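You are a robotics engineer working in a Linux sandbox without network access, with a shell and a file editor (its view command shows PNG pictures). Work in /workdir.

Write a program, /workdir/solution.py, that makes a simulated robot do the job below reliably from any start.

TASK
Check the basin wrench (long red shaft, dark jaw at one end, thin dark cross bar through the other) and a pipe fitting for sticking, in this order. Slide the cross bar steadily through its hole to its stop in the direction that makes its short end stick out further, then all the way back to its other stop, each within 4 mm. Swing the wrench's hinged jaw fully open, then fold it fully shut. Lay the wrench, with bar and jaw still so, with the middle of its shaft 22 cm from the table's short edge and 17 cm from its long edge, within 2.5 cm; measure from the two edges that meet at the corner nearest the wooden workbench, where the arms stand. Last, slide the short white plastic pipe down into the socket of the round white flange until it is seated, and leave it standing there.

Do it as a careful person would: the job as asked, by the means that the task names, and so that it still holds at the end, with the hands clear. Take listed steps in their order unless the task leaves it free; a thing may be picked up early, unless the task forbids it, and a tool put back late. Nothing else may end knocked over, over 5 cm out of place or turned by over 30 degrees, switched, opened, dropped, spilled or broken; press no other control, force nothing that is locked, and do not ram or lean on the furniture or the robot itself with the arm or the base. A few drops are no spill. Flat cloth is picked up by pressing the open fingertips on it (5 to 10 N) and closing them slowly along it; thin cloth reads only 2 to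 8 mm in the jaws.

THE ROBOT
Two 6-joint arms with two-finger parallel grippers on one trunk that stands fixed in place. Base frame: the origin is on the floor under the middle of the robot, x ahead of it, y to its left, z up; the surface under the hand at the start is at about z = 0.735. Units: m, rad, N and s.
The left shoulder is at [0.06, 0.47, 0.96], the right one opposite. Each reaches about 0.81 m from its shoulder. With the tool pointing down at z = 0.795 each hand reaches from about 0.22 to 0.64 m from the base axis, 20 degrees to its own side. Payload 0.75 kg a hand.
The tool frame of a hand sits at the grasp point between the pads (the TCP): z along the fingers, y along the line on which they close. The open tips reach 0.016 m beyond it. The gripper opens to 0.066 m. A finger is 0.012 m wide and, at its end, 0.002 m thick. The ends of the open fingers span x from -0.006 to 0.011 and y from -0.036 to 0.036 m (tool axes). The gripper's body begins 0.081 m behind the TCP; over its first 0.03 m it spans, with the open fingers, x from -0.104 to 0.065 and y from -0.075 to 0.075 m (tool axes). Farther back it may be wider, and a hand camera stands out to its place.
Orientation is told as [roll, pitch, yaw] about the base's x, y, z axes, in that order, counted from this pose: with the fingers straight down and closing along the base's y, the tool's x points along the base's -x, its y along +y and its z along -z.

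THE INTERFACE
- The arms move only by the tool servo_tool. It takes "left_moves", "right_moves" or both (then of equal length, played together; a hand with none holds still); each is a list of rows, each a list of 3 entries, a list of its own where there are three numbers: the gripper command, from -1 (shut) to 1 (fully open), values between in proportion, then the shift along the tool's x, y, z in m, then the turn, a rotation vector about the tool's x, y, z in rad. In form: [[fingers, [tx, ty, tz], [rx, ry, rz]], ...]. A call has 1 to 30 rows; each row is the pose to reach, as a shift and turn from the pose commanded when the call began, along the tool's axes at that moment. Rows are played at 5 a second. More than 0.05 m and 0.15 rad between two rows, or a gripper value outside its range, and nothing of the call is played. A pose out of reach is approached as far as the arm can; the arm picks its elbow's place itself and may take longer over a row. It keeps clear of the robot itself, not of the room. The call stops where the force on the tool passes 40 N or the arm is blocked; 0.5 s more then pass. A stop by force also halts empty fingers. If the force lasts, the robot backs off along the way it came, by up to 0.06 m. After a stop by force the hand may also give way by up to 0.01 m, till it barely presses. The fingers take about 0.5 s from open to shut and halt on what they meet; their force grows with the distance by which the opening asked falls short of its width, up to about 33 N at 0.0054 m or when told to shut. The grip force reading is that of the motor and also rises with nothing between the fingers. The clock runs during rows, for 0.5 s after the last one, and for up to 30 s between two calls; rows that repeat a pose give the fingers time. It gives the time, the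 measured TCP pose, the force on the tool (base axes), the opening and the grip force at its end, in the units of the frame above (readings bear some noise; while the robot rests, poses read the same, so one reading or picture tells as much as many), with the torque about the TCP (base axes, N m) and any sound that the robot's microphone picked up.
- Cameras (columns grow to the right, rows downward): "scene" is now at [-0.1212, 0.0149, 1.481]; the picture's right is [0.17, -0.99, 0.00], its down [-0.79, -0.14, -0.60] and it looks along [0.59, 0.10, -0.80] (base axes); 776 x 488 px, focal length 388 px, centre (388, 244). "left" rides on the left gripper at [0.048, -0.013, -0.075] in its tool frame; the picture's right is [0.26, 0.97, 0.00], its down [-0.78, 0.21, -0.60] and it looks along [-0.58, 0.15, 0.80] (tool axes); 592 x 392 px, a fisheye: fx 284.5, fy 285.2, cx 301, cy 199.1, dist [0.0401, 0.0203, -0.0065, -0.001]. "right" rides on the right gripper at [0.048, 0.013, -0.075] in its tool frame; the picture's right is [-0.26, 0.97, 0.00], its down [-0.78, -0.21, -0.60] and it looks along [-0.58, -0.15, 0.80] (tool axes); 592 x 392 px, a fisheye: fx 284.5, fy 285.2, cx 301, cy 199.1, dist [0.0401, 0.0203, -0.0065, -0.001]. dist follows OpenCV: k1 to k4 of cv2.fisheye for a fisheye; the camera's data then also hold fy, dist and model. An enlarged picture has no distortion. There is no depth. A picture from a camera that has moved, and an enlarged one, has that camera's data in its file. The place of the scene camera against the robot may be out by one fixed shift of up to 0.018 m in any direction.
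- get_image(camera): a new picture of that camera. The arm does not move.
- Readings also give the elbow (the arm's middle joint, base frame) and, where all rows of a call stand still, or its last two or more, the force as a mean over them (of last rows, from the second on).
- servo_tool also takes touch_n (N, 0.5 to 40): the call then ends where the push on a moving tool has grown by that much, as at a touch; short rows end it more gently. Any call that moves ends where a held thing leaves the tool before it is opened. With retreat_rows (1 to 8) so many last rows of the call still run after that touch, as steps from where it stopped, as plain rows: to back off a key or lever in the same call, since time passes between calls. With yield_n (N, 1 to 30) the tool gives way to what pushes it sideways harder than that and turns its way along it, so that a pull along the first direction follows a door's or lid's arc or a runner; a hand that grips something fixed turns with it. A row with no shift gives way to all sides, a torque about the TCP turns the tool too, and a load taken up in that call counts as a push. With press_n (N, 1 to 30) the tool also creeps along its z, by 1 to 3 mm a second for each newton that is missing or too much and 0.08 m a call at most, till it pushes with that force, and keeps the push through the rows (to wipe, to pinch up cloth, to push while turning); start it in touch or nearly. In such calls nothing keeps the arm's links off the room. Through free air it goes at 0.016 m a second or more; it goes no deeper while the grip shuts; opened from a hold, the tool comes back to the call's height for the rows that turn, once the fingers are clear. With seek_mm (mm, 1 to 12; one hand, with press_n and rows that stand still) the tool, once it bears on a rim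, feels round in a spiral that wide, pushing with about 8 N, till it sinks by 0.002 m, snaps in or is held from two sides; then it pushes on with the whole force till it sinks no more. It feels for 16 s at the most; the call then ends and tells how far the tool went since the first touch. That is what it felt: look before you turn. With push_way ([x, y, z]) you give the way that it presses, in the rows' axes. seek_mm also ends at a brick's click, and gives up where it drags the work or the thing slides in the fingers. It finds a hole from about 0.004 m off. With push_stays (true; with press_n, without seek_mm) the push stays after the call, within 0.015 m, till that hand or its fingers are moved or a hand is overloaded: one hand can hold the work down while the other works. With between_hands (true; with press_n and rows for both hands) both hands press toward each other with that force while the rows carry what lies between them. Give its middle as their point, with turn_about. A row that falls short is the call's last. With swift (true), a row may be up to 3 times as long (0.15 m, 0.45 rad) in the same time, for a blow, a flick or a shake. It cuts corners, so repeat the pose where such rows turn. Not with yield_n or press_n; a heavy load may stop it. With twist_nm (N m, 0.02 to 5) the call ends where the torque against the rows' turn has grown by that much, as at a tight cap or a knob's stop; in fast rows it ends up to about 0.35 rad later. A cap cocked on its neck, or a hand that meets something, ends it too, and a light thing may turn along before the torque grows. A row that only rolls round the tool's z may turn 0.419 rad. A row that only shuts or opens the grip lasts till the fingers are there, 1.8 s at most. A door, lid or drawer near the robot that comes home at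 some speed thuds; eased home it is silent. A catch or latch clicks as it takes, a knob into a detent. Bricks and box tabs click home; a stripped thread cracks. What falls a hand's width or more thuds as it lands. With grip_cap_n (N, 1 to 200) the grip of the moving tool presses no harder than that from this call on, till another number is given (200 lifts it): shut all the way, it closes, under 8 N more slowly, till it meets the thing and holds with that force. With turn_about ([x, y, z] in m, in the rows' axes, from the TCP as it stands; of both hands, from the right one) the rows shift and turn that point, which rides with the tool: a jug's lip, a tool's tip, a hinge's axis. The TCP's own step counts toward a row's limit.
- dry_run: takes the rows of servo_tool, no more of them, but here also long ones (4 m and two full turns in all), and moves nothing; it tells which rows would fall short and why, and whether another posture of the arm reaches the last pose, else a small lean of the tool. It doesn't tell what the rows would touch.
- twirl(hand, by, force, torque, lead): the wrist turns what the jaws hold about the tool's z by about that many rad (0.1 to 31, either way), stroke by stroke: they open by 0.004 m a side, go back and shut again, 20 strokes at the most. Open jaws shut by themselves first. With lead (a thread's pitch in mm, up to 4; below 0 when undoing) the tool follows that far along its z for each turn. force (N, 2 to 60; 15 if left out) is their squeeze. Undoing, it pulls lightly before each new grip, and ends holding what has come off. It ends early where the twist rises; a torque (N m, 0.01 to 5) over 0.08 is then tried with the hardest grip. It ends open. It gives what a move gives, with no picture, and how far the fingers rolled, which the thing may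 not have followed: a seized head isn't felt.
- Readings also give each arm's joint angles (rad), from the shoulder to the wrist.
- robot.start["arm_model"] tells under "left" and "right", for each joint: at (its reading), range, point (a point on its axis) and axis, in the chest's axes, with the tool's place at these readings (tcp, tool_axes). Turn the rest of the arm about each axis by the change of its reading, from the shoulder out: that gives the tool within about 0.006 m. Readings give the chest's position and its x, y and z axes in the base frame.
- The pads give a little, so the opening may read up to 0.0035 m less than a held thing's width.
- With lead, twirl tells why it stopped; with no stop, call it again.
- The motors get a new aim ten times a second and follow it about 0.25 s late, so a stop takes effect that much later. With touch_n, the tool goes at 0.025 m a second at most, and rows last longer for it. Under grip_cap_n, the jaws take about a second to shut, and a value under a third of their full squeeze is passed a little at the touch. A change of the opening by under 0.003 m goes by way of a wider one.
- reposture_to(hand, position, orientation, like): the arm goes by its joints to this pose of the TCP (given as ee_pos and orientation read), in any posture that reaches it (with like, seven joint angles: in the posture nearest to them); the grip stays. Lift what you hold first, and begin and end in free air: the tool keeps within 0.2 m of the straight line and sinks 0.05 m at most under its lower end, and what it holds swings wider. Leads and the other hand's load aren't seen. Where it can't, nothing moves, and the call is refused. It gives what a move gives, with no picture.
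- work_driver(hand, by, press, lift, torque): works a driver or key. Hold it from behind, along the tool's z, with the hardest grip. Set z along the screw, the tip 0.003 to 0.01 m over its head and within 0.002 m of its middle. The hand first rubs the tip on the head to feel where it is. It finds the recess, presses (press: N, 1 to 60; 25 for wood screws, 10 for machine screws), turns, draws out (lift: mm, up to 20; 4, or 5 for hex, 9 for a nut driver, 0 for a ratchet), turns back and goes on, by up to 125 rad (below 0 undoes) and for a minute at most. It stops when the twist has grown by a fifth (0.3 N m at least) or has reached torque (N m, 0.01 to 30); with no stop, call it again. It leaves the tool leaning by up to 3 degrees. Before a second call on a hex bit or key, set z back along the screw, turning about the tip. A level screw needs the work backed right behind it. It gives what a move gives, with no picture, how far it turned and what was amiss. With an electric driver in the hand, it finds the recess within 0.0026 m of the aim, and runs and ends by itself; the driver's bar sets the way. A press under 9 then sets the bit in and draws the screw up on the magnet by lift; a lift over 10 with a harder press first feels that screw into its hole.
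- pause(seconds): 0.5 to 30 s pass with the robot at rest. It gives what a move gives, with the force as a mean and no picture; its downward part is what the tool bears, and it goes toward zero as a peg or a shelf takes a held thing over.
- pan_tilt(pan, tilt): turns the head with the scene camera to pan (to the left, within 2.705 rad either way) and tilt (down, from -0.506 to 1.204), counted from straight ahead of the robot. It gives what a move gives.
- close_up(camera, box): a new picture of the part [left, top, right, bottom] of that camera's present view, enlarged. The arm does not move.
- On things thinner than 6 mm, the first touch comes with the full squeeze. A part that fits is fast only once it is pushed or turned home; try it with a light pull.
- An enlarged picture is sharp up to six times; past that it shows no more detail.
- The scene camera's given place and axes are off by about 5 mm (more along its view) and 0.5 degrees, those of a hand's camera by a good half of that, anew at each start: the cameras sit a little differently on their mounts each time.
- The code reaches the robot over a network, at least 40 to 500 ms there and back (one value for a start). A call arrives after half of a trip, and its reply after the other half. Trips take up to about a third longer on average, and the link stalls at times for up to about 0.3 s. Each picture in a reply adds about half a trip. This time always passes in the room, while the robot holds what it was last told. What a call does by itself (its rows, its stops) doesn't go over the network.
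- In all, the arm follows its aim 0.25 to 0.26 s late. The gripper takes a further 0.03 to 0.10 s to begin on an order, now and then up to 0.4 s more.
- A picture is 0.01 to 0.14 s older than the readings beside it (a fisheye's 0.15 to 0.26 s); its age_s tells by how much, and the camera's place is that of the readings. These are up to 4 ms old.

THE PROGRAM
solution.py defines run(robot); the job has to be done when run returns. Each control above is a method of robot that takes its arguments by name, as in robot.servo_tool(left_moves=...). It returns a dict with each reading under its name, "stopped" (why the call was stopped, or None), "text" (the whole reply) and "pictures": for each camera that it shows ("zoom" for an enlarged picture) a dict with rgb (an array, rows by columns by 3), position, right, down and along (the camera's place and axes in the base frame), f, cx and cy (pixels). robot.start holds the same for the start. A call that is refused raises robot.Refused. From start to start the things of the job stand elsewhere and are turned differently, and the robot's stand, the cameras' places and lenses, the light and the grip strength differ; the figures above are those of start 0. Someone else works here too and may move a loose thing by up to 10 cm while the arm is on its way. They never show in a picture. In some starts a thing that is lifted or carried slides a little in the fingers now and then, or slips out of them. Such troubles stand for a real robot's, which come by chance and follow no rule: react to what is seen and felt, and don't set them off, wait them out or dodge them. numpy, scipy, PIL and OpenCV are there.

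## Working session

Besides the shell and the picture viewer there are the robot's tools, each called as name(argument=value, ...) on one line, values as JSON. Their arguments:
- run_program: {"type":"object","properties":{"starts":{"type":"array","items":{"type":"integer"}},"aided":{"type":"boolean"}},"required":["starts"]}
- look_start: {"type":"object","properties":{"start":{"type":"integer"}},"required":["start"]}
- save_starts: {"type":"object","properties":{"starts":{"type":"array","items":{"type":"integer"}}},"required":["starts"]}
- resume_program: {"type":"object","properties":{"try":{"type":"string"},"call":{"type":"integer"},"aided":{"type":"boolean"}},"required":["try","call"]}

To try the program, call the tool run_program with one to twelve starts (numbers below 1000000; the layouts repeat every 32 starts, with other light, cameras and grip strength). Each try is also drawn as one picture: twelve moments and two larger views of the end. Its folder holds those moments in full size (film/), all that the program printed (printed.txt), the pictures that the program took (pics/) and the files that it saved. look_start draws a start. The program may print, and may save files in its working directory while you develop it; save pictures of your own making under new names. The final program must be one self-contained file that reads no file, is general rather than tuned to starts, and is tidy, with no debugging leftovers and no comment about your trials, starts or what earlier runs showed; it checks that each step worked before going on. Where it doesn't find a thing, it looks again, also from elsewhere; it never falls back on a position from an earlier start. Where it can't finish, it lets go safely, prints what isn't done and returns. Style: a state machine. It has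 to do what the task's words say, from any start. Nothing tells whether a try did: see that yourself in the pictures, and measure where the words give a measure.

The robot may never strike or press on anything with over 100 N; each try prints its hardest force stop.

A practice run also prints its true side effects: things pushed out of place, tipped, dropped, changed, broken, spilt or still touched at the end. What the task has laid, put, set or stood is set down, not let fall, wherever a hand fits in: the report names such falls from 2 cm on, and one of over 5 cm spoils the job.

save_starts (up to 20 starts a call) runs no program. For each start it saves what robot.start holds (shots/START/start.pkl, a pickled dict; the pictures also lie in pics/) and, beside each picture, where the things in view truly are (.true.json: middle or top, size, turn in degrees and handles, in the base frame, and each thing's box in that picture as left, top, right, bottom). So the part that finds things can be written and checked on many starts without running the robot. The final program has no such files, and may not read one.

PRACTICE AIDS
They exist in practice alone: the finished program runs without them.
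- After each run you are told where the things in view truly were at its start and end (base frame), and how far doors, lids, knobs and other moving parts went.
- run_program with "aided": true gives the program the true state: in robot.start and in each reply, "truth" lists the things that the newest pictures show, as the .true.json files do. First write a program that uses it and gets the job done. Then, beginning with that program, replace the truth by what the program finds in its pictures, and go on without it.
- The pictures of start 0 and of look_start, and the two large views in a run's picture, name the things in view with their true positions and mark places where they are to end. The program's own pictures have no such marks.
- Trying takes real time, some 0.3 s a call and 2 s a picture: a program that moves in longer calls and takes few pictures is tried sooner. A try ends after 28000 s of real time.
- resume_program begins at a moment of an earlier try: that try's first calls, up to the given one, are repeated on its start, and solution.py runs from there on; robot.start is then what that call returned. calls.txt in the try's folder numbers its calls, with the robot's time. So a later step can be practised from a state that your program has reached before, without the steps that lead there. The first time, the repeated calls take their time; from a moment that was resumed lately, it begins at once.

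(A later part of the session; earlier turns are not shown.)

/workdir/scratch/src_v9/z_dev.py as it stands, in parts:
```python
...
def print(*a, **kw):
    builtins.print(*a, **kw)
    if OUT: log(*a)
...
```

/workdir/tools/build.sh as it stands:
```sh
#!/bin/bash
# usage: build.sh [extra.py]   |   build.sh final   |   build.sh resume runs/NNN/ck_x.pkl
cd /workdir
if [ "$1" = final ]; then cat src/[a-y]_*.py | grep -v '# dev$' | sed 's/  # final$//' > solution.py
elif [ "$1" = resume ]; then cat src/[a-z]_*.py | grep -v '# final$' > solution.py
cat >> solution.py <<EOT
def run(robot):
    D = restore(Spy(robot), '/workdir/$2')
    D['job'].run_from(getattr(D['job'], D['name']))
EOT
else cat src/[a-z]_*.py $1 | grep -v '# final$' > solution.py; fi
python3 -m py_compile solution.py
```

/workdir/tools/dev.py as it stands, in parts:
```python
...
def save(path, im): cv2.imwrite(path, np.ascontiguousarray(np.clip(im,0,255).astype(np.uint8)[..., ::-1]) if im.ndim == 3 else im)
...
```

View /workdir/scratch/m241.png

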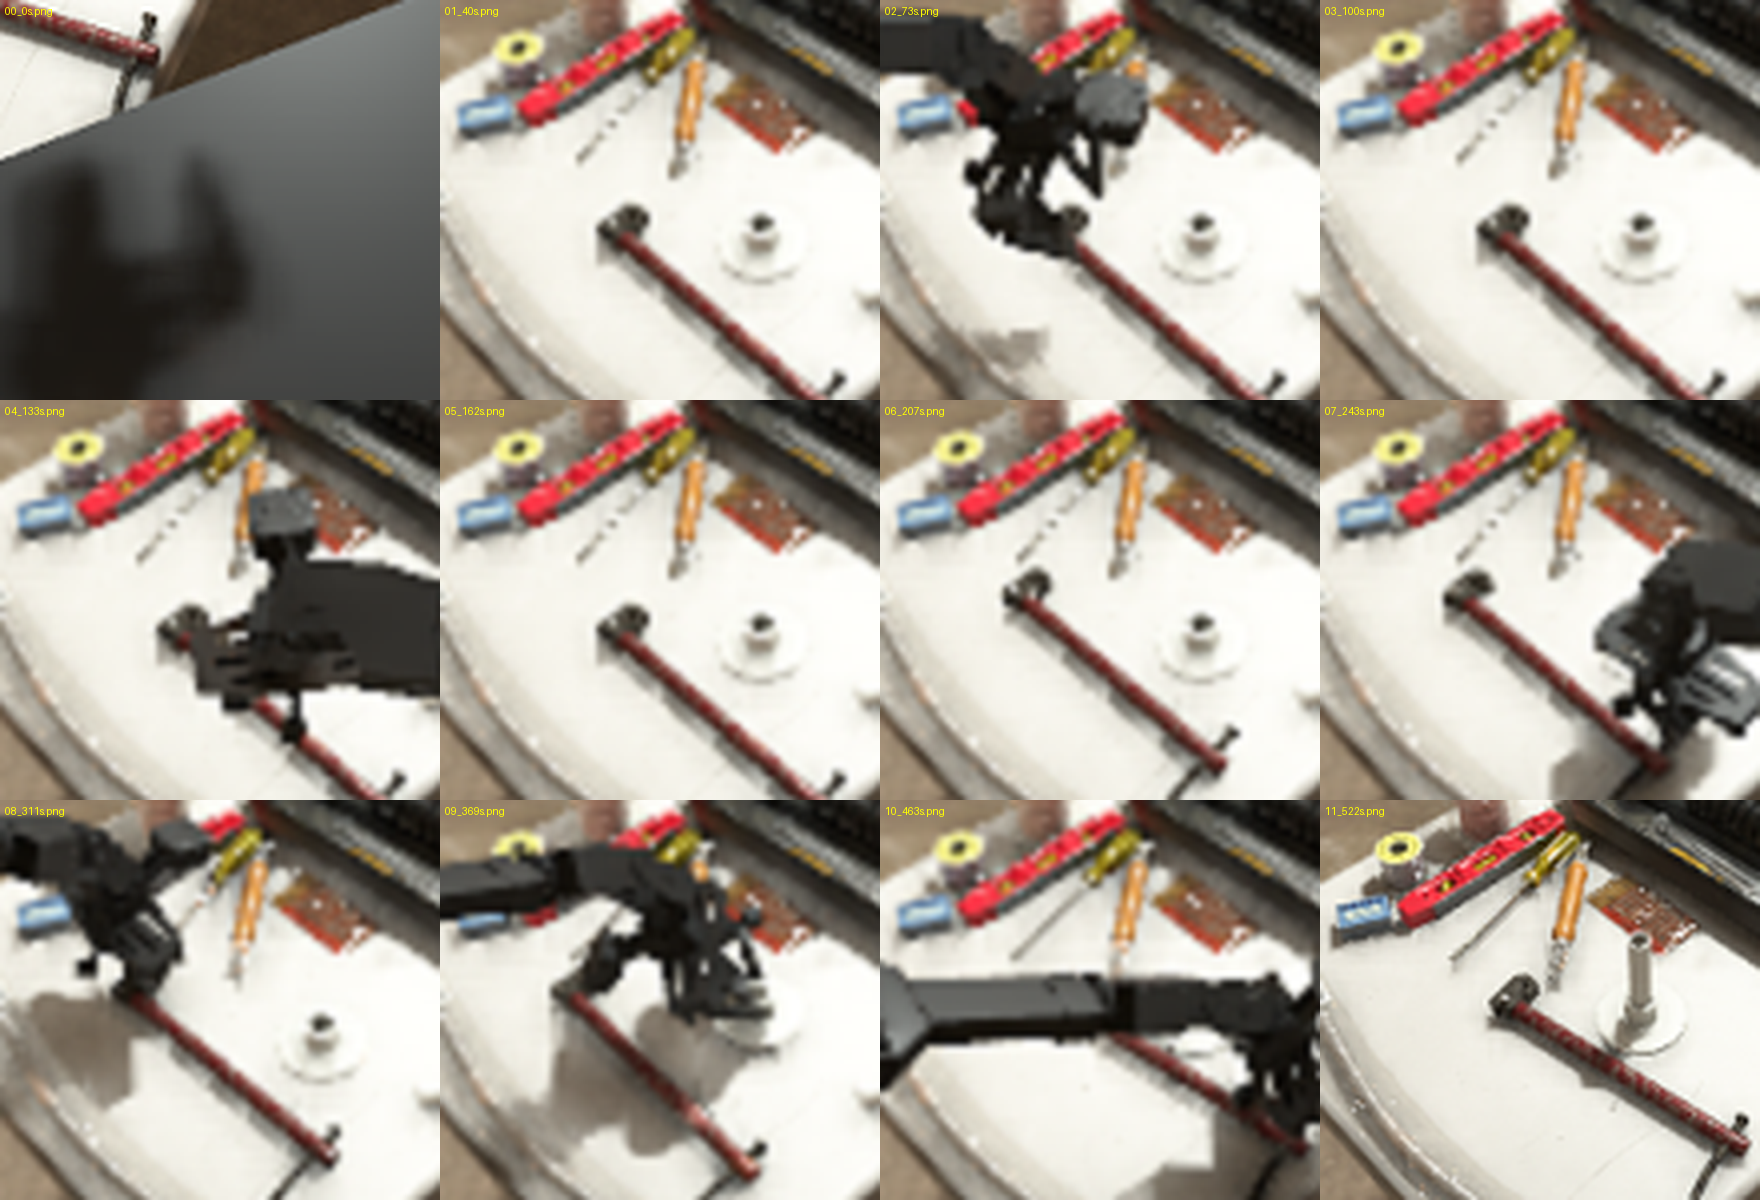

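```bash
cd /workdir && python3 - <<'E'
from PIL import Image, ImageDraw
names=['090','129','138','145','149','166']
W=Image.new('RGB',(3*600,2*420))
for i,n in enumerate(names):
    im=Image.open(f'runs/056_start241/pics/{n}_zoom.png').convert('RGB'); print(im.size)
    im.thumbnail((600,420))
    ImageDraw.Draw(im).text((5,5),n,fill=(255,0,0))
    W.paste(im,((i%3)*600,(i//3)*420))
W.save('scratch/m241b.png')
E
cat src/e_bench.py
```

```text
(776, 488)
(592, 592)
(592, 592)
(592, 592)
(592, 592)
(592, 592)
# ---------------------------------------------------------------- the table as the scene camera sees it

GOAL_FROM_EDGES = np.array([0.22, 0.17])
MAP_MIDDLE, MAP_CELLS, MAP_CELL = np.array([0.45, 0.0]), 330, 0.002
LOW_CLUTTER = 0.025


def signed_distance(mask):
    mask = mask.astype(np.uint8)
    return (cv2.distanceTransform(1 - mask, cv2.DIST_L2, 5) - cv2.distanceTransform(mask, cv2.DIST_L2, 5)) * MAP_CELL


def large(mask, area):
    """Those patches of a map that are larger than this."""
    _, patches, stats, _ = cv2.connectedComponentsWithStats(mask)
    return (stats[:, cv2.CC_STAT_AREA] * MAP_CELL ** 2 > area)[patches] & (patches > 0)


class Bench:
    """The table, the job's things on it, and a map of all else that lies there."""

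    def __init__(self, robot):
        self.robot = robot
        self.table, self.wrench, self.pipe, self.flange = Table(), Wrench(), Pipe(), Flange()
        self.things = [self.wrench, self.flange, self.pipe]
        self.whole = self.middles = self.goal = self.clutter = None
        self.lift = 0.0

    def look(self, middle=None, half=0.0):
        size = self.robot.start['pictures']['scene']['rgb'].shape[1::-1]
        box = [0, 0, *size]
        if middle is not None:
            uv = self.whole.project(np.c_[middle[:2] + TABLE_CORNERS * half, np.full(4, TABLE)])
            box = np.r_[np.clip(uv.min(0), 0, np.subtract(size, 60)), np.clip(uv.max(0), 60, size)].round().astype(int).tolist()
        view = View(self.robot.close_up(camera='scene', box=box)['pictures']['zoom'])
        view.pose = shifted(view.told, Z * self.lift)
        view.blind = view.hit(view.pixels(), STAND_TOP)[..., 0] < STAND_FRONT + 0.005
        return view

    def lifted(self, views, lift):
        """Corrects the camera's height, in these views and in all later ones."""
        self.lift = lift
        for view in views:
            view.pose = shifted(view.told, Z * lift)
        return views

    def tiles(self):
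        return [self.look(middle, (0.25, 0.3)) for middle in self.middles]

    def find_table(self, pan):
        def before_robot(places, yaws):
            return places[..., 0] - TABLE_HALF[0] * abs(np.cos(yaws)) - TABLE_HALF[1] * abs(np.sin(yaws)) > -0.1

        self.robot.pan_tilt(pan=pan, tilt=0.85)
        self.lift = 0.0
        self.middles = [turn(Z * pan) @ [0.43, y, 0] for y in (0, -0.3, 0.3)]
        self.whole = self.look()
        found = self.table.sightings([self.whole], np.array([0.6, 0]), 0.8, allowed=before_robot)
        if not found or found[0][1].support() < 0.4:
            raise Trouble('the table is not found')
        self.table.x = found[0][1].x

    def find_goal(self, tiles):
        """Corrects the camera's height by the wrench's length, then measures off the goal from the corner nearest the robot.
        A jaw that seems a little open is more likely a wrong length."""
        wrench, table = self.wrench, self.table
        view = self.look(wrench.x, wrench.size + 0.01)
        pixel, trials = view.project(wrench.x[:3]), []
        for lift in np.arange(-10, 11) * 0.004:
            for _, fit in wrench.sightings(self.lifted([view], lift), view.hit(pixel, wrench.x[2]), 0.015, 0.03, count=2)[:1]:
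                fit = wrench.refined([view], fit)
                trials.append((fit.support() - 0.6 * min(abs(fit.x[ANGLE]), 0.25), lift, fit.x))
        score, lift, x = max(trials, key=first_of, default=(0, None, None))
        if score < wrench.least_support - 0.15:
            raise Trouble('the wrench is unclear')
        spread = np.r_[0.01, 0.01, 0.005, wrench.spread[3:5], 0.005]
        fit = Fit(self.lifted([view], lift), wrench.bodies, wrench.poses, x, spread, (0.002, 0.001))
        wrench.x = np.r_[fit.x[:2], x[2], fit.x[3:]]
        table.x = table.fit(self.lifted([self.whole] + tiles, lift + x[2] - fit.x[2]), table.x).x
        corner = min(TABLE_CORNERS, key=lambda c: norm(apply(table.pose, [*c * TABLE_HALF, 0])[:2]))
        self.goal = apply(table.pose, [*corner * (TABLE_HALF - GOAL_FROM_EDGES), 0])
        log('table', table.x.round(4), round(float(fit.support()), 2), 'lift', round(self.lift, 4), 'goal', self.goal.round(4))  # dev

    def on_table(self, places, yaws):
        return self.table.inside(places) > 0

    def confirm(self, thing):
        """Tells whether a close picture shows the thing at its last known place."""
        return thing.placed and thing.track([self.look(thing.x, thing.size + 0.01)])

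    def find(self, thing, views, middles, radius):
        """Searches pictures for a thing, and takes the best place. The scene camera is not believed against a hand's."""
        found = [(score, fit, view) for view, middle in zip(views, middles)
                 for score, fit in thing.sightings([view], middle, radius, allowed=self.on_table)]
        log('   find', thing.name, [(round(float(s), 2), round(float(f.support()), 2), f.x[:2].round(3).tolist()) for s, f, _ in sorted(found, key=first_of, reverse=True)[:5]])  # dev
        for score, fit, view in sorted(found, key=first_of, reverse=True):
            believed = view.joints is not None or not thing.refuted(fit.x)
            if believed and score > thing.least_score and thing.merit(view, fit) > thing.least_support:
                thing.adopt([view], fit)
                thing.placed = True
                return True
        return False

    def map_clutter(self, views):
        """Maps the distance to whatever else lies on the table, and to the big dark things, which are tall and overhang their shadows.
        A clear wrapping shows only as a slight dimming round its contents."""
        size = 2 * MAP_CELLS + 1
        busy, dim, dark, black, own, shade = np.zeros((6, size, size), np.uint8)
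        for view in views:
            rgb, shown = view.from_above(MAP_MIDDLE, MAP_CELLS, MAP_CELL, TABLE)
            L = (np.log(rgb + 6.0) - np.log(view.white + 6.0)).astype(np.float32)
            light = L.mean(2)
            sharp = np.abs(light - cv2.GaussianBlur(light, (0, 0), 1.5)) > 0.09
            busy |= shown & (sharp | (np.ptp(L, axis=2) > 0.6) | (light < -1.7))
            dim |= shown & (np.abs(light - cv2.dilate(cv2.blur(light, (5, 5)), np.ones((41, 41))) + 0.32) < 0.17)
            dark |= shown & (L.max(2) < -0.8)
            black |= shown & (light < -1.6)
        for x, y, top, radius in np.vstack([thing.discs() for thing in self.things]):
            for point in views[0].hit(views[0].project([[x, y, TABLE], [x, y, top]]), TABLE):
                cv2.circle(own, self.cells(point).tolist(), int((radius + 0.009) / MAP_CELL), 1, -1)
                cv2.circle(shade, self.cells(point).tolist(), int((radius + 0.008 + 0.7 * (top - TABLE)) / MAP_CELL), 1, -1)
        s = np.arange(-MAP_CELLS, MAP_CELLS + 1) * MAP_CELL
        busy &= self.table.inside(np.dstack(np.meshgrid(s, s)) + MAP_MIDDLE) > 0.022
        low = large(cv2.morphologyEx(busy * (1 - shade), cv2.MORPH_CLOSE, np.ones((5, 5))), 0.0001)
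        low |= (signed_distance(low) < 0.014) & (busy > own)
        low |= (signed_distance(low) < 0.026) & (cv2.morphologyEx(dim, cv2.MORPH_OPEN, np.ones((4, 4))) > shade)
        dark |= signed_distance(cv2.medianBlur(black * low, 11)) < 0.012
        dark = large(cv2.medianBlur(dark * (1 - own) * (signed_distance(low) < 0.035), 11), 0.008)
        tall = signed_distance(signed_distance(dark) < 0.03) < -0.028
        self.clutter = [(signed_distance(low) + 0.003, LOW_CLUTTER), (signed_distance(tall), TALL_CLUTTER)]

    def cells(self, points):
        return np.clip(np.round((points[..., :2] - MAP_MIDDLE) / MAP_CELL).astype(int) + MAP_CELLS, 0, 2 * MAP_CELLS)

    def clutter_gap(self, discs):
        """How far discs (x, y, the height of their bottom, radius) keep from the clutter."""
        c, r = self.cells(discs).T
        return min(np.maximum(distance[r, c] - discs[:, 3], discs[:, 2] - TABLE - top).min() for distance, top in self.clutter)

    def headroom(self, points):
        """How far points must keep over the table to pass the tall things; it falls off steeply beside them."""
        c, r = self.cells(points).T
        distance, top = self.clutter[-1]
        return top + 0.008 - 2 * np.maximum(distance[r, c] - 0.012, 0)

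    def crowding(self, discs, *but):
        """Grows as discs near the clutter or the job's things."""
        others = np.vstack([np.zeros((0, 4))] + [thing.discs() for thing in self.things if thing not in but])
        return 0.5 * nearness(self.clutter_gap(discs)) + nearness(disc_gap(discs, others))

    def exposure(self, discs):
        """Grows as a thing nears the table's rim or goes out of sight behind the robot's stand."""
        rim = (self.table.inside(discs) - discs[:, 3]).min()
        return nearness((rim - 0.01) / 4) + 0.3 * nearness((discs[:, 0].min() - STAND_FRONT - 0.02) / 4)


def disc_gap(discs, others):
    apart = norm(discs[:, None, :2] - others[:, :2]) - discs[:, None, 3] - others[:, 3]
    return np.maximum(apart, discs[:, None, 2] - others[:, 2]).min(initial=1.0)


def nearness(distance):
    return max(0.0, 1 - distance / 0.006) ** 2
```

View /workdir/scratch/m241b.png

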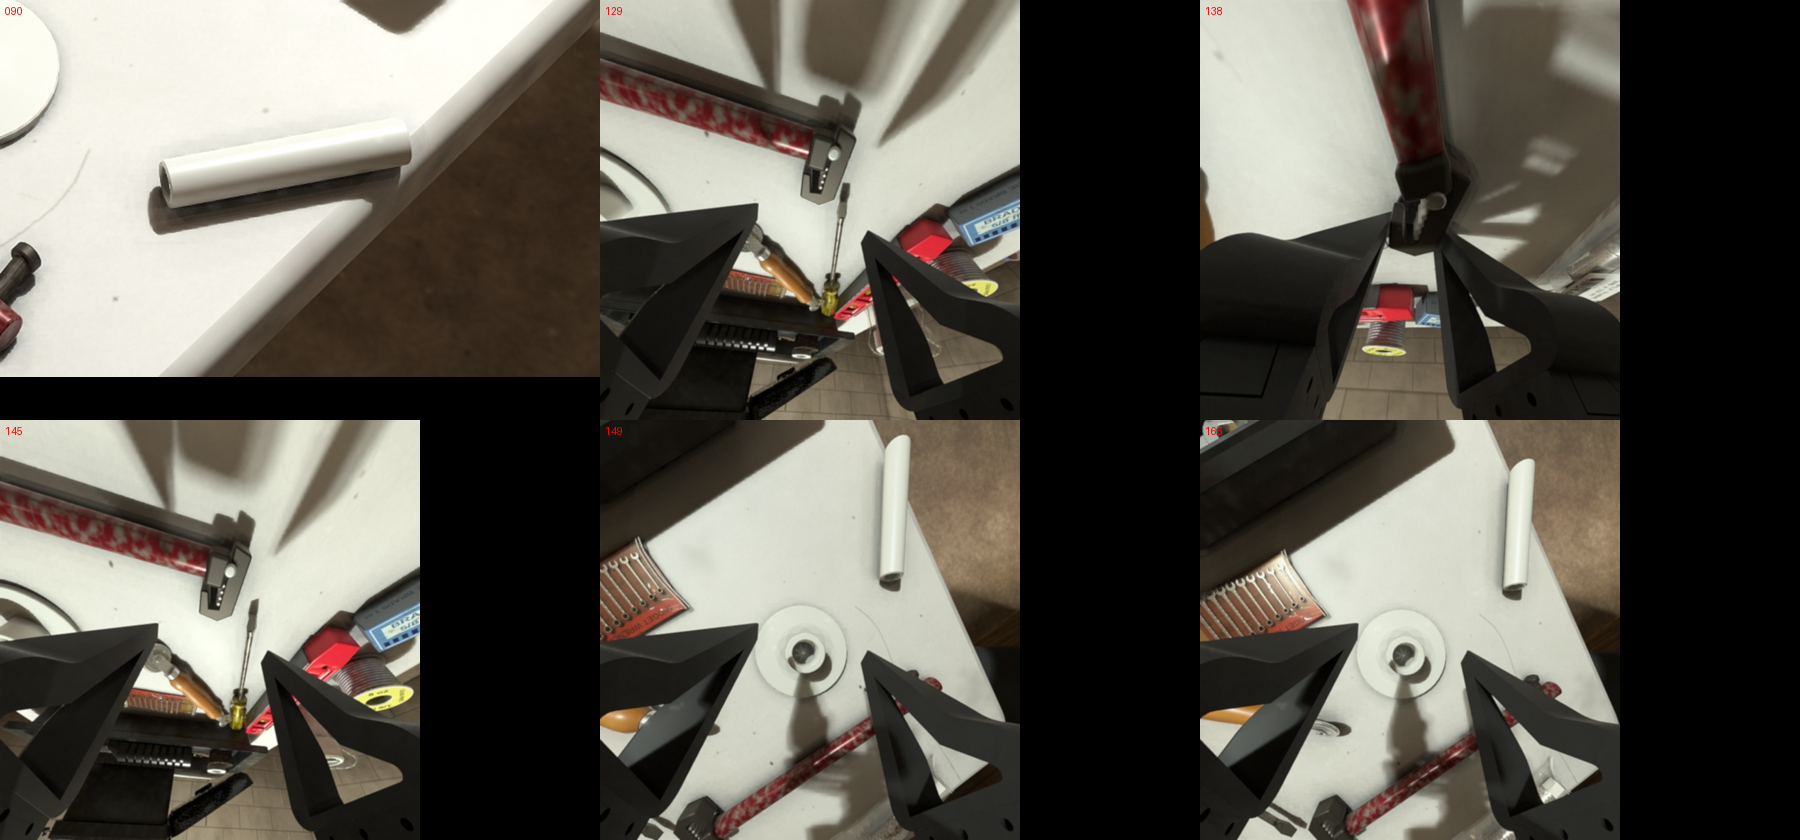

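```bash
cd /workdir && cat src/f_plan.py src/z_dev.py
```

```text
# ---------------------------------------------------------------- choosing grips and places

HOVER, LOW_LIFT, HIGH_LIFT = 0.055, 0.018, 0.046
TIP_FLOOR = TABLE + 0.0025
ENTRY_TILT = 0.25
HAND_DISCS = np.array([(x, y, -0.081) for x in np.linspace(-0.094, 0.055, 5) for y in np.linspace(-0.065, 0.065, 5)])

Grip = collections.namedtuple('Grip', 'point closing opening width floor leans rolls')
Plan = collections.namedtuple('Plan', 'cost arm thing part grip hold')
NO_PLAN = Plan(np.inf, *[None] * 5)

BAR_GRIPS = [Grip((-0.1206, -0.0225, -0.001), 0.1, 0.030, 0.0089, TIP_FLOOR + 0.001, (0, -0.15, 0.15), (0, -0.12, 0.12))]
JAW_GRIPS = [Grip((-0.001, -0.028, 0), 0, 0.044, 0.026, TIP_FLOOR + 0.001, (0, -0.2, 0.2, -0.4, 0.4), (0, -0.15, 0.15))]
SHAFT_GRIPS = [Grip((x, 0, 0), np.pi / 2, 0.030, 0.016, TIP_FLOOR - 0.0005, (0, -0.25, 0.25, -0.45, 0.45), (0,))
               for x in (0, -0.008, 0.008)]
BOSS_GRIPS = [Grip((0, 0, 0.022), closing, 0.05, 0.031, TABLE + 0.011, (0, -0.3, 0.3, -0.55, 0.55), (0,))
              for closing in np.arange(0, 3.1, np.pi / 6)]
PIPE_GRIPS = [Grip((0, 0, 0), np.pi / 2, 0.042, 0.0195, TIP_FLOOR - 0.0005, (0, -0.25, 0.25, -0.5, 0.5), (0, -0.15, 0.15))]
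SEATING_GRIPS = [PIPE_GRIPS[0]._replace(point=(x, 0, 0), leans=(-0.4, -0.55, -0.7)) for x in (-0.018, 0.018)]
CARRYING_GRIPS = {Wrench: SHAFT_GRIPS, Flange: BOSS_GRIPS, Pipe: PIPE_GRIPS}


def pinch(point, closing, lean, roll, grip):
    """The tool's pose with the point between the fingers and their lowest corner at the grip's floor."""
    R = turn(Z * (closing - np.pi / 2)) @ turn(X * roll) @ turn(Y * lean) @ DOWN
    lowest = min(R[2] @ [x, y * grip.opening / 2, 0] for x in (-0.005, 0.005) for y in (-1, 1))
    depth = (point[2] + lowest - grip.floor) / -R[2, 2]
    return frame(R, point - R @ [0.004, 0, TIP - depth])


def pinches(part, grip):
    """The ways to take a grip of a part that lies at this pose, each with a cost for its slant."""
    point = apply(part, grip.point)
    for flip, lean, roll in itertools.product((0, np.pi), grip.leans, grip.rolls):
        yield 0.6 * abs(lean) + 2.5 * abs(roll), pinch(point, yaw_of(part) + grip.closing + flip, lean, roll, grip)


def hand_discs(T, opening):
    """The room that the open fingers and the hand's body take."""
    fingers = [(0.003, side * (opening / 2 + out), z, radius) for side in (-1, 1)
               for out, z, radius in ((0.001, TIP, 0.005), (0.003, TIP - 0.008, 0.007), (0.006, TIP - 0.02, 0.01))]
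    discs = np.vstack([fingers, np.c_[HAND_DISCS, np.full(len(HAND_DISCS), 0.012)]])
    return np.c_[apply(T, discs[:, :3]), discs[:, 3]]


def raised(T, height):
    return shifted(T, Z * height)


def bar_stroke(x, T, slide):
    return between(T, shifted(T, turn(Z * x[3]) @ Y * (x[4] - slide)), 0.0018)


def jaw_stroke(x, T, angle):
    pivot = apply(flat_frame(*x[:4]), JAW_PIVOT)
    return [swung(T, pivot, Z * a) for a in np.linspace(0, angle - x[5], int(abs(angle - x[5]) / 0.05) + 2)[1:]]


def stand_gap(discs):
    return (discs[:, 0] - discs[:, 3]).min() - STAND_FRONT


def route(thing, target, n):
    """A thing's places on its way to a target. The way bows out where it would pass close by the robot's stand."""
    s = np.linspace(0, 1, n + 1)[1:]
    way = thing.x + np.outer(s, target - thing.x)
    if min(thing.x[0], target[0]) - thing.size < STAND_FRONT + 0.03:
        way[:, 0] += np.clip([0.03 - stand_gap(thing.discs(x)) for x in way], 0, 0.15 * np.minimum(s, 1 - s))
    return way


def carried(thing, target, T, step, angle):
    """The tool's poses that take a thing along its route, from a grip at T."""
    n = int(max(norm((target - thing.x)[:2]) / step, abs(target[3] - thing.x[3]) / angle)) + 1
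    return [flat_frame(*x[:4]) @ inv(thing.pose) @ T for x in route(thing, target, n)]


def upright(place, azimuth):
    """The pose of the pipe with its +x end down at a place."""
    R = turn(Z * azimuth)
    return frame(np.array([-Z, R @ Y, R @ X]).T, place + Z * PIPE_LENGTH / 2)


def heading(T):
    """The level way in which the fingers point."""
    return unit(T[:3, 2] * [1, 1, 0])


def past_socket(T):
    """The tool's pose, from the one T with the pipe seated, at which its camera sees the whole socket in front of the pipe."""
    return shifted(T, heading(T) * 0.022 + Z * 0.045)


def cheapest(options, rough, *finer, most=250):
    """The option with the least sum of costs, and that sum. The finer costs are reckoned only while an option may still win."""
    best, least = None, np.inf
    for cost, option in sorted(((rough(option), option) for option in options), key=first_of)[:most]:
        for more in finer:
            if cost < least - 0.05:
                cost += more(option)
            else:
                break
        else:
            if cost < least:
                best, least = option, cost
    return least, best


class Planner:
    """Weighs arms, grips and places. A cost under 1 is easy; over 2, something is in the way or hard to reach."""

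    def __init__(self, bench, arms):
        self.bench, self.arms = bench, arms
        self.tried, self.blocked = [], []

    def grudge(self, arm, T):
        return sum(other is arm and norm(gap(T, F) * [10, 10, 10, 1, 1, 1]) < 0.2 for other, F in self.tried) * 0.6

    def plan(self, thing, x, body, grips, motion, more=None):
        """The best arm and grip for a motion, which gives the tool's poses that follow the pose of the grip.
        A further cost may be given as a function of the arm and that pose."""
        part = thing.poses(x)[body]

        def reach(option):
            arm, _, _, T = option
            poses = motion(T)
            return arm.cost([raised(T, HOVER), T] + poses + [raised(poses[-1], HOVER)]) + self.grudge(arm, T)

        def room(option):
            _, grip, _, T = option
            return self.bench.crowding(np.vstack([hand_discs(P, grip.opening) for P in [T] + motion(T)]), thing)

        def rest(option):
            return more(option[0], option[3]) if more else 0.0

        options = [(arm, grip, slant + 0.03 * k, T) for k, grip in enumerate(grips) for slant, T in pinches(part, grip) for arm in self.arms]
        cost, option = cheapest(options, lambda option: option[2], reach, room, rest)
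        if option is None:
            return NO_PLAN
        arm, grip, _, T = option
        return Plan(cost, arm, thing, body, grip, inv(part) @ T)

    def sliding(self, x, slide):
        wrench = self.bench.wrench
        plan = self.plan(wrench, x, 1, BAR_GRIPS, lambda T: bar_stroke(x, T, slide)[-1:])
        swept = wrench.discs(np.r_[x[:4], slide, x[5]], top=False)[len(wrench.room[0]):-len(wrench.room[2])]
        return plan._replace(cost=plan.cost + 0.5 * self.bench.crowding(swept, wrench))

    def swinging(self, x, angle):
        return self.plan(self.bench.wrench, x, 2, JAW_GRIPS, lambda T: jaw_stroke(x, T, angle)[::-6][::-1])

    def lifting(self, x):
        wrench = self.bench.wrench
        return self.plan(wrench, x, 0, SHAFT_GRIPS[:1], lambda T: [T], lambda arm, T: 2.5 * (not arm.can_carry([T, raised(T, LOW_LIFT)], wrench.weight)))

    def passages(self, thing, target):
        """The costs and heights for taking a thing past all that lies on its way to a place, the best first. At no height it is drawn."""
        way = np.vstack([thing.discs(x, top=False) for x in route(thing, target, 11)])
        stand = nearness((stand_gap(way) - 0.004) / 2)
        return sorted((extra + self.bench.crowding(way + [0, 0, lift - 0.008, 0], thing) + self.blocked.count((thing, lift)), lift)
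                      for lift, extra in ((LOW_LIFT, 0.2 * stand), (HIGH_LIFT, 0.6 + stand), (0, 1.0)))

    def passage(self, thing, target, passages, arm, T):
        """The best of these passages that an arm has the strength for, from a grip at T."""
        way = [T] + carried(thing, target, T, 0.05, 0.3)
        return next((cost, lift) for cost, lift in passages if not lift or arm.can_carry([T] + [raised(P, lift) for P in way], thing.weight))

    def carrying(self, thing, target):
        """The plan for carrying a thing; its cost leaves out that of the best passage."""
        passages = self.passages(thing, target)
        return self.plan(thing, thing.x, 0, CARRYING_GRIPS[type(thing)], lambda T: carried(thing, target, T, 0.15, 0.8),
                         lambda arm, T: self.passage(thing, target, passages, arm, T)[0] - passages[0][0])

    def seat(self, arm, hold):
        """The cost and the tool's pose for seating the pipe, with the tool at this pose in the pipe's frame."""
        bench, seat = self.bench, self.bench.flange.x[:3] + Z * PLATE_TOP

        def reach(T):
            tilted = raised(swung(T, seat, np.cross(Z, heading(T)) * ENTRY_TILT), BOSS_TOP)
            return arm.cost([past_socket(T), tilted, T, T @ frame(p=-Z * HOVER)])

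        down = np.eye(4) if hold[0, 2] > 0 else flat_frame(0, 0, 0, np.pi)
        poses = [upright(seat, a) @ down @ hold for a in np.arange(-np.pi, np.pi, 0.17)]
        return cheapest(poses, lambda T: abs(wrap(np.arctan2(T[1, 2], T[0, 2]) - arm.azimuth(T[:3, 3]))) * 0.2,
                        lambda T: 2 * nearness((apply(T, HAND_BODY)[:, 2].min() - TABLE - 0.008) / 4),
                        reach, lambda T: bench.crowding(hand_discs(T, 0.03), bench.pipe), most=16)

    def seating_cost(self):
        """A function that gives the plan for seating the pipe from a place."""
        known = {}

        def seating(x):
            def afterwards(arm, T):
                hold = inv(flat_frame(*x[:4])) @ T
                key = arm.side, round(abs(hold[0, 2]), 2), round(hold[0, 3] * np.sign(hold[0, 2]), 2)
                if key not in known:
                    known[key] = self.seat(arm, hold)[0]
                return known[key]

            return self.plan(self.bench.pipe, x, 0, SEATING_GRIPS, lambda T: [T], afterwards)

        return seating

    def places(self, thing, middle, radius, step, swing):
        s = np.arange(-(radius // step), radius // step + 1) * step
        turns = np.arange(-(swing // 0.2), swing // 0.2 + 1) * 0.2
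        return [np.r_[middle[:2] + (dx, dy), thing.x[2], thing.x[3] + a, thing.x[4:]]
                for dx, dy, a in itertools.product(s, s, turns) if np.hypot(dx, dy) <= radius]

    def effort(self, thing, x):
        return 2 * norm((x - thing.x)[:2]) + 0.2 * abs(x[3] - thing.x[3])

    def free_place(self, thing, options, avoid, *finer, but=(), margin=0.006):
        """The cost and the best of these places to carry a thing to, clear of all else and of the discs to avoid."""
        bench = self.bench

        def rough(x):
            discs = thing.discs(x, top=False) + [0, 0, 0, margin]
            return self.effort(thing, x) + bench.exposure(discs) + bench.crowding(discs, thing, *but) + nearness(disc_gap(discs, avoid))

        return cheapest(options, rough, lambda x: self.passages(thing, x)[0][0], *finer, lambda x: self.carrying(thing, x).cost)

    def berth(self, flange_home):
        """How the wrench is to lie at the goal. Being in the way counts against the pipe's and the flange's present places."""
        bench = self.bench
        wrench, pipe, flange = bench.wrench, bench.pipe, bench.flange

        def rough(x):
            discs = wrench.discs(x, top=False)
            in_way = disc_gap(discs, flange.discs())
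            shift = max(0.0, PLATE_RADIUS + 0.008 - (norm(discs[:, :2] - flange_home[:2]) - discs[:, 3]).min())
            return (self.effort(wrench, x) + (norm(x[:2] - bench.goal[:2]) / 0.012) ** 2 + 0.1 * bench.exposure(discs)
                    + nearness(bench.clutter_gap(discs)) + min(1.0, nearness(disc_gap(discs, pipe.discs()) - 0.006))
                    + min(nearness(in_way - 0.002), 1 + (shift / 0.032) ** 4))

        def reach(x):
            move, passages = flat_frame(*x[:4]) @ inv(wrench.pose), self.passages(wrench, x)
            ways = [(slant, arm, T) for slant, T in pinches(wrench.pose, SHAFT_GRIPS[0]) for arm in self.arms]
            return cheapest(ways, first_of, lambda way: way[1].cost([way[2], move @ way[2]]),
                            lambda way: self.passage(wrench, x, passages, *way[1:])[0])[0]

        return cheapest(self.places(wrench, bench.goal, 0.0121, 0.004, 1.3), rough, reach)


import pickle
np.set_printoptions(suppress=True, linewidth=200)
import builtins
def log(*a):
    if OUT: builtins.print(*a, file=OUT[0], flush=True)
    else: builtins.print(*a)
def print(*a, **kw):
    builtins.print(*a, **kw)
    if OUT: log(*a)
OUT = []
def truth(reply, name):
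    for t in reply.get('truth', []):
        if t['name'] == name: return t
class Spy:
    def __init__(s, robot): s.r = robot; s.start = robot.start; s.Refused = robot.Refused; s.n = 0; s.last = robot.start; s.f = open('trace.txt', 'w'); OUT[:] = [open('out.txt', 'w')]
    def __getattr__(s, name):
        def call(**kw):
            r = getattr(s.r, name)(**kw); s.n += 1; s.last = r; report(s)
            side = 'left' if 'left_moves' in kw or kw.get('hand') == 'left' else 'right'
            opts = {k: (np.degrees(v).round().astype(int).tolist() if k == 'like' else v) for k, v in kw.items() if not k.endswith('_moves') and k not in ('position', 'orientation')}
            extra = [l for l in r['text'].split('\n') if not l.startswith(('t:', 'left_', 'right_', 'chest', 'head', 'left joints', 'right joints'))]
            s.f.write(f"{s.n} {name} {opts} t={r.get('t')} " + (f"{side} p={r[side+'_ee_pos']} o={r[side+'_orientation']} F={r[side+'_force']} T={r[side+'_ft_torque']} w={r[side+'_grip_width']} g={r[side+'_grasp_force']} " if 'left_ee_pos' in r else '') + ' | '.join(extra)[:400] + '\n'); s.f.flush()
            return r
        return call
def state(reply):
    w, b, j = (truth(reply, n) for n in ('basin wrench', 'wrench cross bar', 'wrench jaw'))
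    return f"W {w and (w['centre'], w['yaw'], w['tilt'])} bar {b and b['now']} jaw {j and j['now']}"

SEEN = {}
KEPT = []
def report(robot):
    for t in robot.last.get('truth', []): SEEN[t['name']] = t
    if not SEEN: return ''
    now = {t['name'] for t in robot.last.get('truth', [])}
    def g(n, f): return (f(SEEN[n]) + ('' if n in now else '?')) if n in SEEN else '-'
    pose = lambda t: '%d,%d,%d y%d t%d' % (*[round(c * 1000) for c in t['centre']], t['yaw'], t['tilt'])
    return ' | '.join(['W ' + g('basin wrench', pose), g('wrench cross bar', lambda t: str(t['now'])), g('wrench jaw', lambda t: str(t['now'])),
                       'P ' + g('white pipe stub', pose), 'F ' + g('socket flange', pose)])
def meta(view):
    d = {k: v for k, v in view.__dict__.items() if k not in ('rgb', 'features', 'blind')}
    d['blind'] = None if view.blind is None else np.packbits(view.blind)
    d['sum'] = int(view.rgb.astype(np.int64).sum())
    return d
def keep(kind, views, **kw):
    KEPT.append({'kind': kind, 'views': [meta(v) for v in views], 'truth': copy.deepcopy(SEEN), **copy.deepcopy(kw)})
def save_kept():
    pickle.dump(KEPT, open('log.pkl', 'wb'))
import os
class Pk(pickle.Pickler):
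    def persistent_id(s, o):
        if isinstance(o, Spy): return 'robot'
        if isinstance(o, type) and globals().get(o.__name__) is o and o.__module__ == Job.__module__: return 'c:' + o.__name__
class Unpk(pickle.Unpickler):
    def persistent_load(s, p): return s.robot if p == 'robot' else globals()[p[2:]]
def checkpoint(job, name, **kw):
    if 'truth' not in job.robot.start or name in ('set_up', 'calibrate', 'recover'): return
    job.bench.whole.features = None
    with open('ck_%03d_%s.pkl' % (job.robot.n, name), 'wb') as f:
        Pk(f).dump({'job': job, 'name': name, 'n': job.robot.n, 'start': job.robot.start, 'seen': SEEN, **kw})
def restore(robot, path):
    u = Unpk(open(path, 'rb')); u.robot = robot; D = u.load()
    robot.n, robot.start = D['n'], D['start']; SEEN.update(D['seen'])
    return D
```

```bash
cd /workdir && cp solution.py scratch/final_v9.py && tools/build.sh && cat scratch/k1.py && ls scratch | tr '\n' ' ' | cut -c1-2500; cat tools/dev.py
```

```text
import sys; sys.path.insert(0,'tools')
import dev
from dev import *
def load(path):
    class R: pass
    class U(pickle.Unpickler):
        def persistent_load(s,p): return R if p=='robot' else dev.__dict__[p[2:]]
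    D=U(open(glob.glob(path)[0],'rb')).load(); job=D['job']
    if not hasattr(job.planner,'blocked'): job.planner.blocked=[]
    return job
if __name__=='__main__':
    job=load(sys.argv[1]); p=job.planner
    t=time.time(); c,b=p.berth(job.flange_home); print(c,(b[:2]-job.bench.goal[:2])*1000,np.degrees(b[3]),p.passages(job.wrench,b),time.time()-t)
    for yaw in np.arange(-1.2,1.3,0.2):
        x=np.r_[job.bench.goal[:2],job.wrench.x[2],job.wrench.x[3]+yaw,job.wrench.x[4:]]; d=job.wrench.discs(x,top=False)
        print(round(np.degrees(x[3])),'clut %.1f exp %.1f flange %.1f pipe %.1f'%(job.bench.clutter_gap(d)*1000,job.bench.exposure(d),disc_gap(d,job.flange.discs())*1000,disc_gap(d,job.pipe.discs())*1000),[(round(float(a),2),b) for a,b in p.passages(job.wrench,x)])
008_start28.png 008_start28_ba.pkl 008_start28_fit.pkl 008_start4.png 008_start4_ba.pkl 008_start4_fit.pkl 008_start5_ba.pkl a.png a.txt a3.py b.png b.txt b1.py b2.py b3.py b4.py ba.py bench33.pkl bench37.pkl bench42.pkl bench50.pkl bench54.pkl bench60.pkl c1.py c2.py c3.py c4.py calib.pkl cands_pipe.pkl cmp13.png cmp13b.png cmp13c.png cmp13d.png cmp13e.png cmp13f.png common.py e1.py e10.py e2.py e2.tmpl e3.py e30.py e4.py e5.py e6.py e7.py e8.py e9.py e_show.py ed1.py ed2.py ed3.py ed4.py ed5.py f1.py f2.py final_v9.py fr.py g1.py g2.py g3.py g4.py h1.py hand.pkl hs.py i1.py i2.py i3.py i4.py i5.py i6.py i7.py id.py id2.py idle.py k1.py k2.py m0.png m1.png m1.py m10.py m1a.txt m1b.txt m2.png m2.py m241.png m241b.png m3.png m3.py m4.py m5.py m6.py m7.py m8.py m9.py noop.py o.png o1.py o1.txt o2.txt o28.txt o4.txt o5.txt p1.py p2.py p3.py p4.py p5.py p6.py p7.py q0.py q1.py q2.py q3.py q4.py r1.py r10.png r10.py r11.py r12.py r12_0.pkl r12_1.pkl r13.py r2.pkl r2.py r3.py r4.png r4.py r5.py r5_0.pkl r5_1.pkl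 r6.py r7.png r7.py r8.pkl r8.py r9.py r9_0.txt s1.py s2.py s3.py s4.py src_old src_v1 src_v2 src_v3 src_v4 src_v5 src_v6 src_v7 src_v8 src_v9 t1.py t2.py t3.py tz.py v.png v1.png v1.py v10.py v11.py v2.py v3.py v4.py v5.py v6.py v7.py v8.py v9.py w1.py w2.py w3.py w4.py w5.py z1.py 
import sys, glob, json, os
for _f in sorted(glob.glob('/workdir/src/[a-z]_*.py')): exec(compile(''.join('\n' if l.endswith('# final\n') else l for l in open(_f)), _f, 'exec'))
def save(path, im): cv2.imwrite(path, np.ascontiguousarray(np.clip(im,0,255).astype(np.uint8)[..., ::-1]) if im.ndim == 3 else im)
def grid(ims, cols, w=None):
    if w: ims = [cv2.resize(i, (w, int(i.shape[0]*w/i.shape[1])), interpolation=cv2.INTER_AREA) for i in ims]
    H = max(i.shape[0] for i in ims); W = max(i.shape[1] for i in ims); rows = (len(ims)+cols-1)//cols
    out = np.zeros((H*rows, W*cols, 3), np.uint8)
    for k, i in enumerate(ims):
        if i.ndim == 2: i = np.dstack([i]*3)
        out[k//cols*H:k//cols*H+i.shape[0], k%cols*W:k%cols*W+i.shape[1]] = i
    return out
def load_view(path):
    d = json.load(open(path[:-4]+'.json')); d['rgb'] = cv2.imread(path)[..., ::-1].copy(); return View(d)
def ortho(view, T, xr, yr, res):
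    xs = np.arange(xr[0], xr[1], res); ys = np.arange(yr[1], yr[0], -res); A, B = np.meshgrid(xs, ys)
    uv = view.project(apply(T, np.dstack([A, B, 0*A]))).astype(np.float32)
    return cv2.remap(view.rgb, uv[..., 0], uv[..., 1], cv2.INTER_CUBIC)
def marks(view, fit, v=0, scale=1):
    im = cv2.resize(view.rgb, None, fx=scale, fy=scale, interpolation=cv2.INTER_CUBIC)
    for m, h in zip(fit.marks, fit.hit):
        if m[0] == v: cv2.circle(im, tuple(((m[1:3]+0.5)*scale*8-4).astype(int).tolist()), 8, (0, 255, 0) if h > 0.4 else (0, 80, 255), -1, cv2.LINE_AA, 3)
    return im
def crop(im, uv, m=20, size=400):
    lo = uv.min(0)-m; hi = uv.max(0)+m; c = (lo+hi)/2; s = (hi-lo).max()
    M = np.array([[size/s, 0, size/2-c[0]*size/s], [0, size/s, size/2-c[1]*size/s]])
    return cv2.warpAffine(im, M, (size, size), flags=cv2.INTER_CUBIC)
def views_of(run, key='views'):
    D = pickle.load(open(f'/workdir/runs/{run}/log.pkl','rb')); out = []
    for d in D[key]:
        v = View.__new__(View); v.__dict__.update(d); v.white = whiteness(v.rgb); out.append(v)
    return out, D

_PICS = {}
def records(run, kind=None, name=None):
    """Kept records of a run, with their views loaded."""
    run = sorted(glob.glob(f'/workdir/runs/{run}*'))[0]
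    out = []
    if run not in _PICS:
        _PICS[run] = [(p, json.load(open(p[:-4] + '.json'))) for p in sorted(glob.glob(run + '/pics/*zoom.png'))]
    for r in pickle.load(open(run + '/log.pkl', 'rb')):
        if (kind and r['kind'] != kind) or (name and r.get('name') != name): continue
        views = []
        for m in r['views']:
            v = View.__new__(View); v.__dict__.update(m); v.features = None; v.rgb = None
            for p, j in _PICS[run]:
                if abs(j['f'] - m['f']) < 0.2 and norm(np.array(j['position']) - m['told'][:3, 3]) < 0.0003 and norm(np.array(j['along']) - m['told'][:3, 2]) < 0.002:
                    rgb = cv2.imread(p)[..., ::-1].copy()
                    if int(rgb.astype(np.int64).sum()) == m['sum']: v.rgb, v.path = rgb, p; break
            if v.rgb is None: continue
            if m['blind'] is not None: v.blind = np.unpackbits(m['blind'])[:v.rgb[..., 0].size].reshape(v.rgb.shape[:2]) > 0
            views.append(v)
        out.append({**r, 'views': views, 'run': os.path.basename(run)})
    return out
```

run_program(starts=[241], aided=true)

```text
start 241: the program ran to its end; ended at 800 s after 313 calls; force stops 0; side effects: none; picture: runs/057_start241/film.png
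truly, at the start (base frame, m): wrench cross bar middle [0.246, -0.012, 0.744], slid to 0.008 (shut 0.0, open 0.03); wrench jaw middle [0.465, 0.155, 0.746], turned to 0.2 degrees (shut 0.0, open 60.0); basin wrench middle [0.357, 0.06, 0.745], turned 46.0 degrees; white pipe stub middle [0.39, -0.124, 0.746], turned 102.0 degrees; socket flange middle [0.447, 0.02, 0.751], turned 87.0 degrees; bagged supply tube middle [0.379, 0.251, 0.745], turned 43.0 degrees; large roller wheel middle [0.537, 0.104, 0.747], turned to 0.7 degrees (shut 0.0, open 360.0); brad box middle [0.604, 0.318, 0.746], turned 108.0 degrees; spline roller middle [0.625, 0.1, 0.747], turned -3.0 degrees; rubber eraser block middle [0.552, -0.177, 0.747], turned 35.0 degrees; solder spool middle [0.681, 0.29, 0.756], turned 5.0 degrees; torpedo level middle [0.683, 0.199, 0.747], turned 136.0 degrees; rubber stopper middle [0.574, -0.202, 0.746], turned 45.0 degrees; midget wrench pouch middle [0.622, 0.021, 0.738], turned 44.0 degrees; large screwdriver middle [0.639, 0.158, 0.748], turned 153.0 degrees; carpenter pencil middle [0.604, -0.139, 0.741], turned 27.0 degrees
truly, at the end (base frame, m): wrench cross bar middle [0.294, -0.012, 0.744], slid to 0.0011 (shut 0.0, open 0.03); wrench jaw middle [0.532, 0.13, 0.746], turned to 2.6 degrees (shut 0.0, open 60.0); basin wrench middle [0.415, 0.044, 0.745], turned 41.0 degrees; white pipe stub middle [0.468, 0.012, 0.796], turned -67.0 degrees; socket flange middle [0.468, 0.012, 0.751], turned 86.0 degrees; bagged supply tube middle [0.379, 0.251, 0.745], turned 43.0 degrees
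truly, parts that move: wrench cross bar slides from 0 (shut) to 30 (open) mm: 8 at the start, -0 to 30 on the way, 1.1 at the end; wrench jaw turns from 0 (shut) to 60 (open) degrees: 0.2 at the start, -0 to 60 on the way, 2.6 at the end; large roller wheel turns from 0 (shut) to 360 (open) degrees: 0.7 at the start, -16.2 to 0.7 on the way, -16.2 at the end; small roller wheel turns from 0 (shut) to 360 (open) degrees: 0.4 at the start, -0.9 to 0.4 on the way, -0.9 at the end; left tool box latch turns from 0 (shut) to 100 (open) degrees: 84 at the start, 84 to 84 on the way, 84 at the end
The job is done.
```

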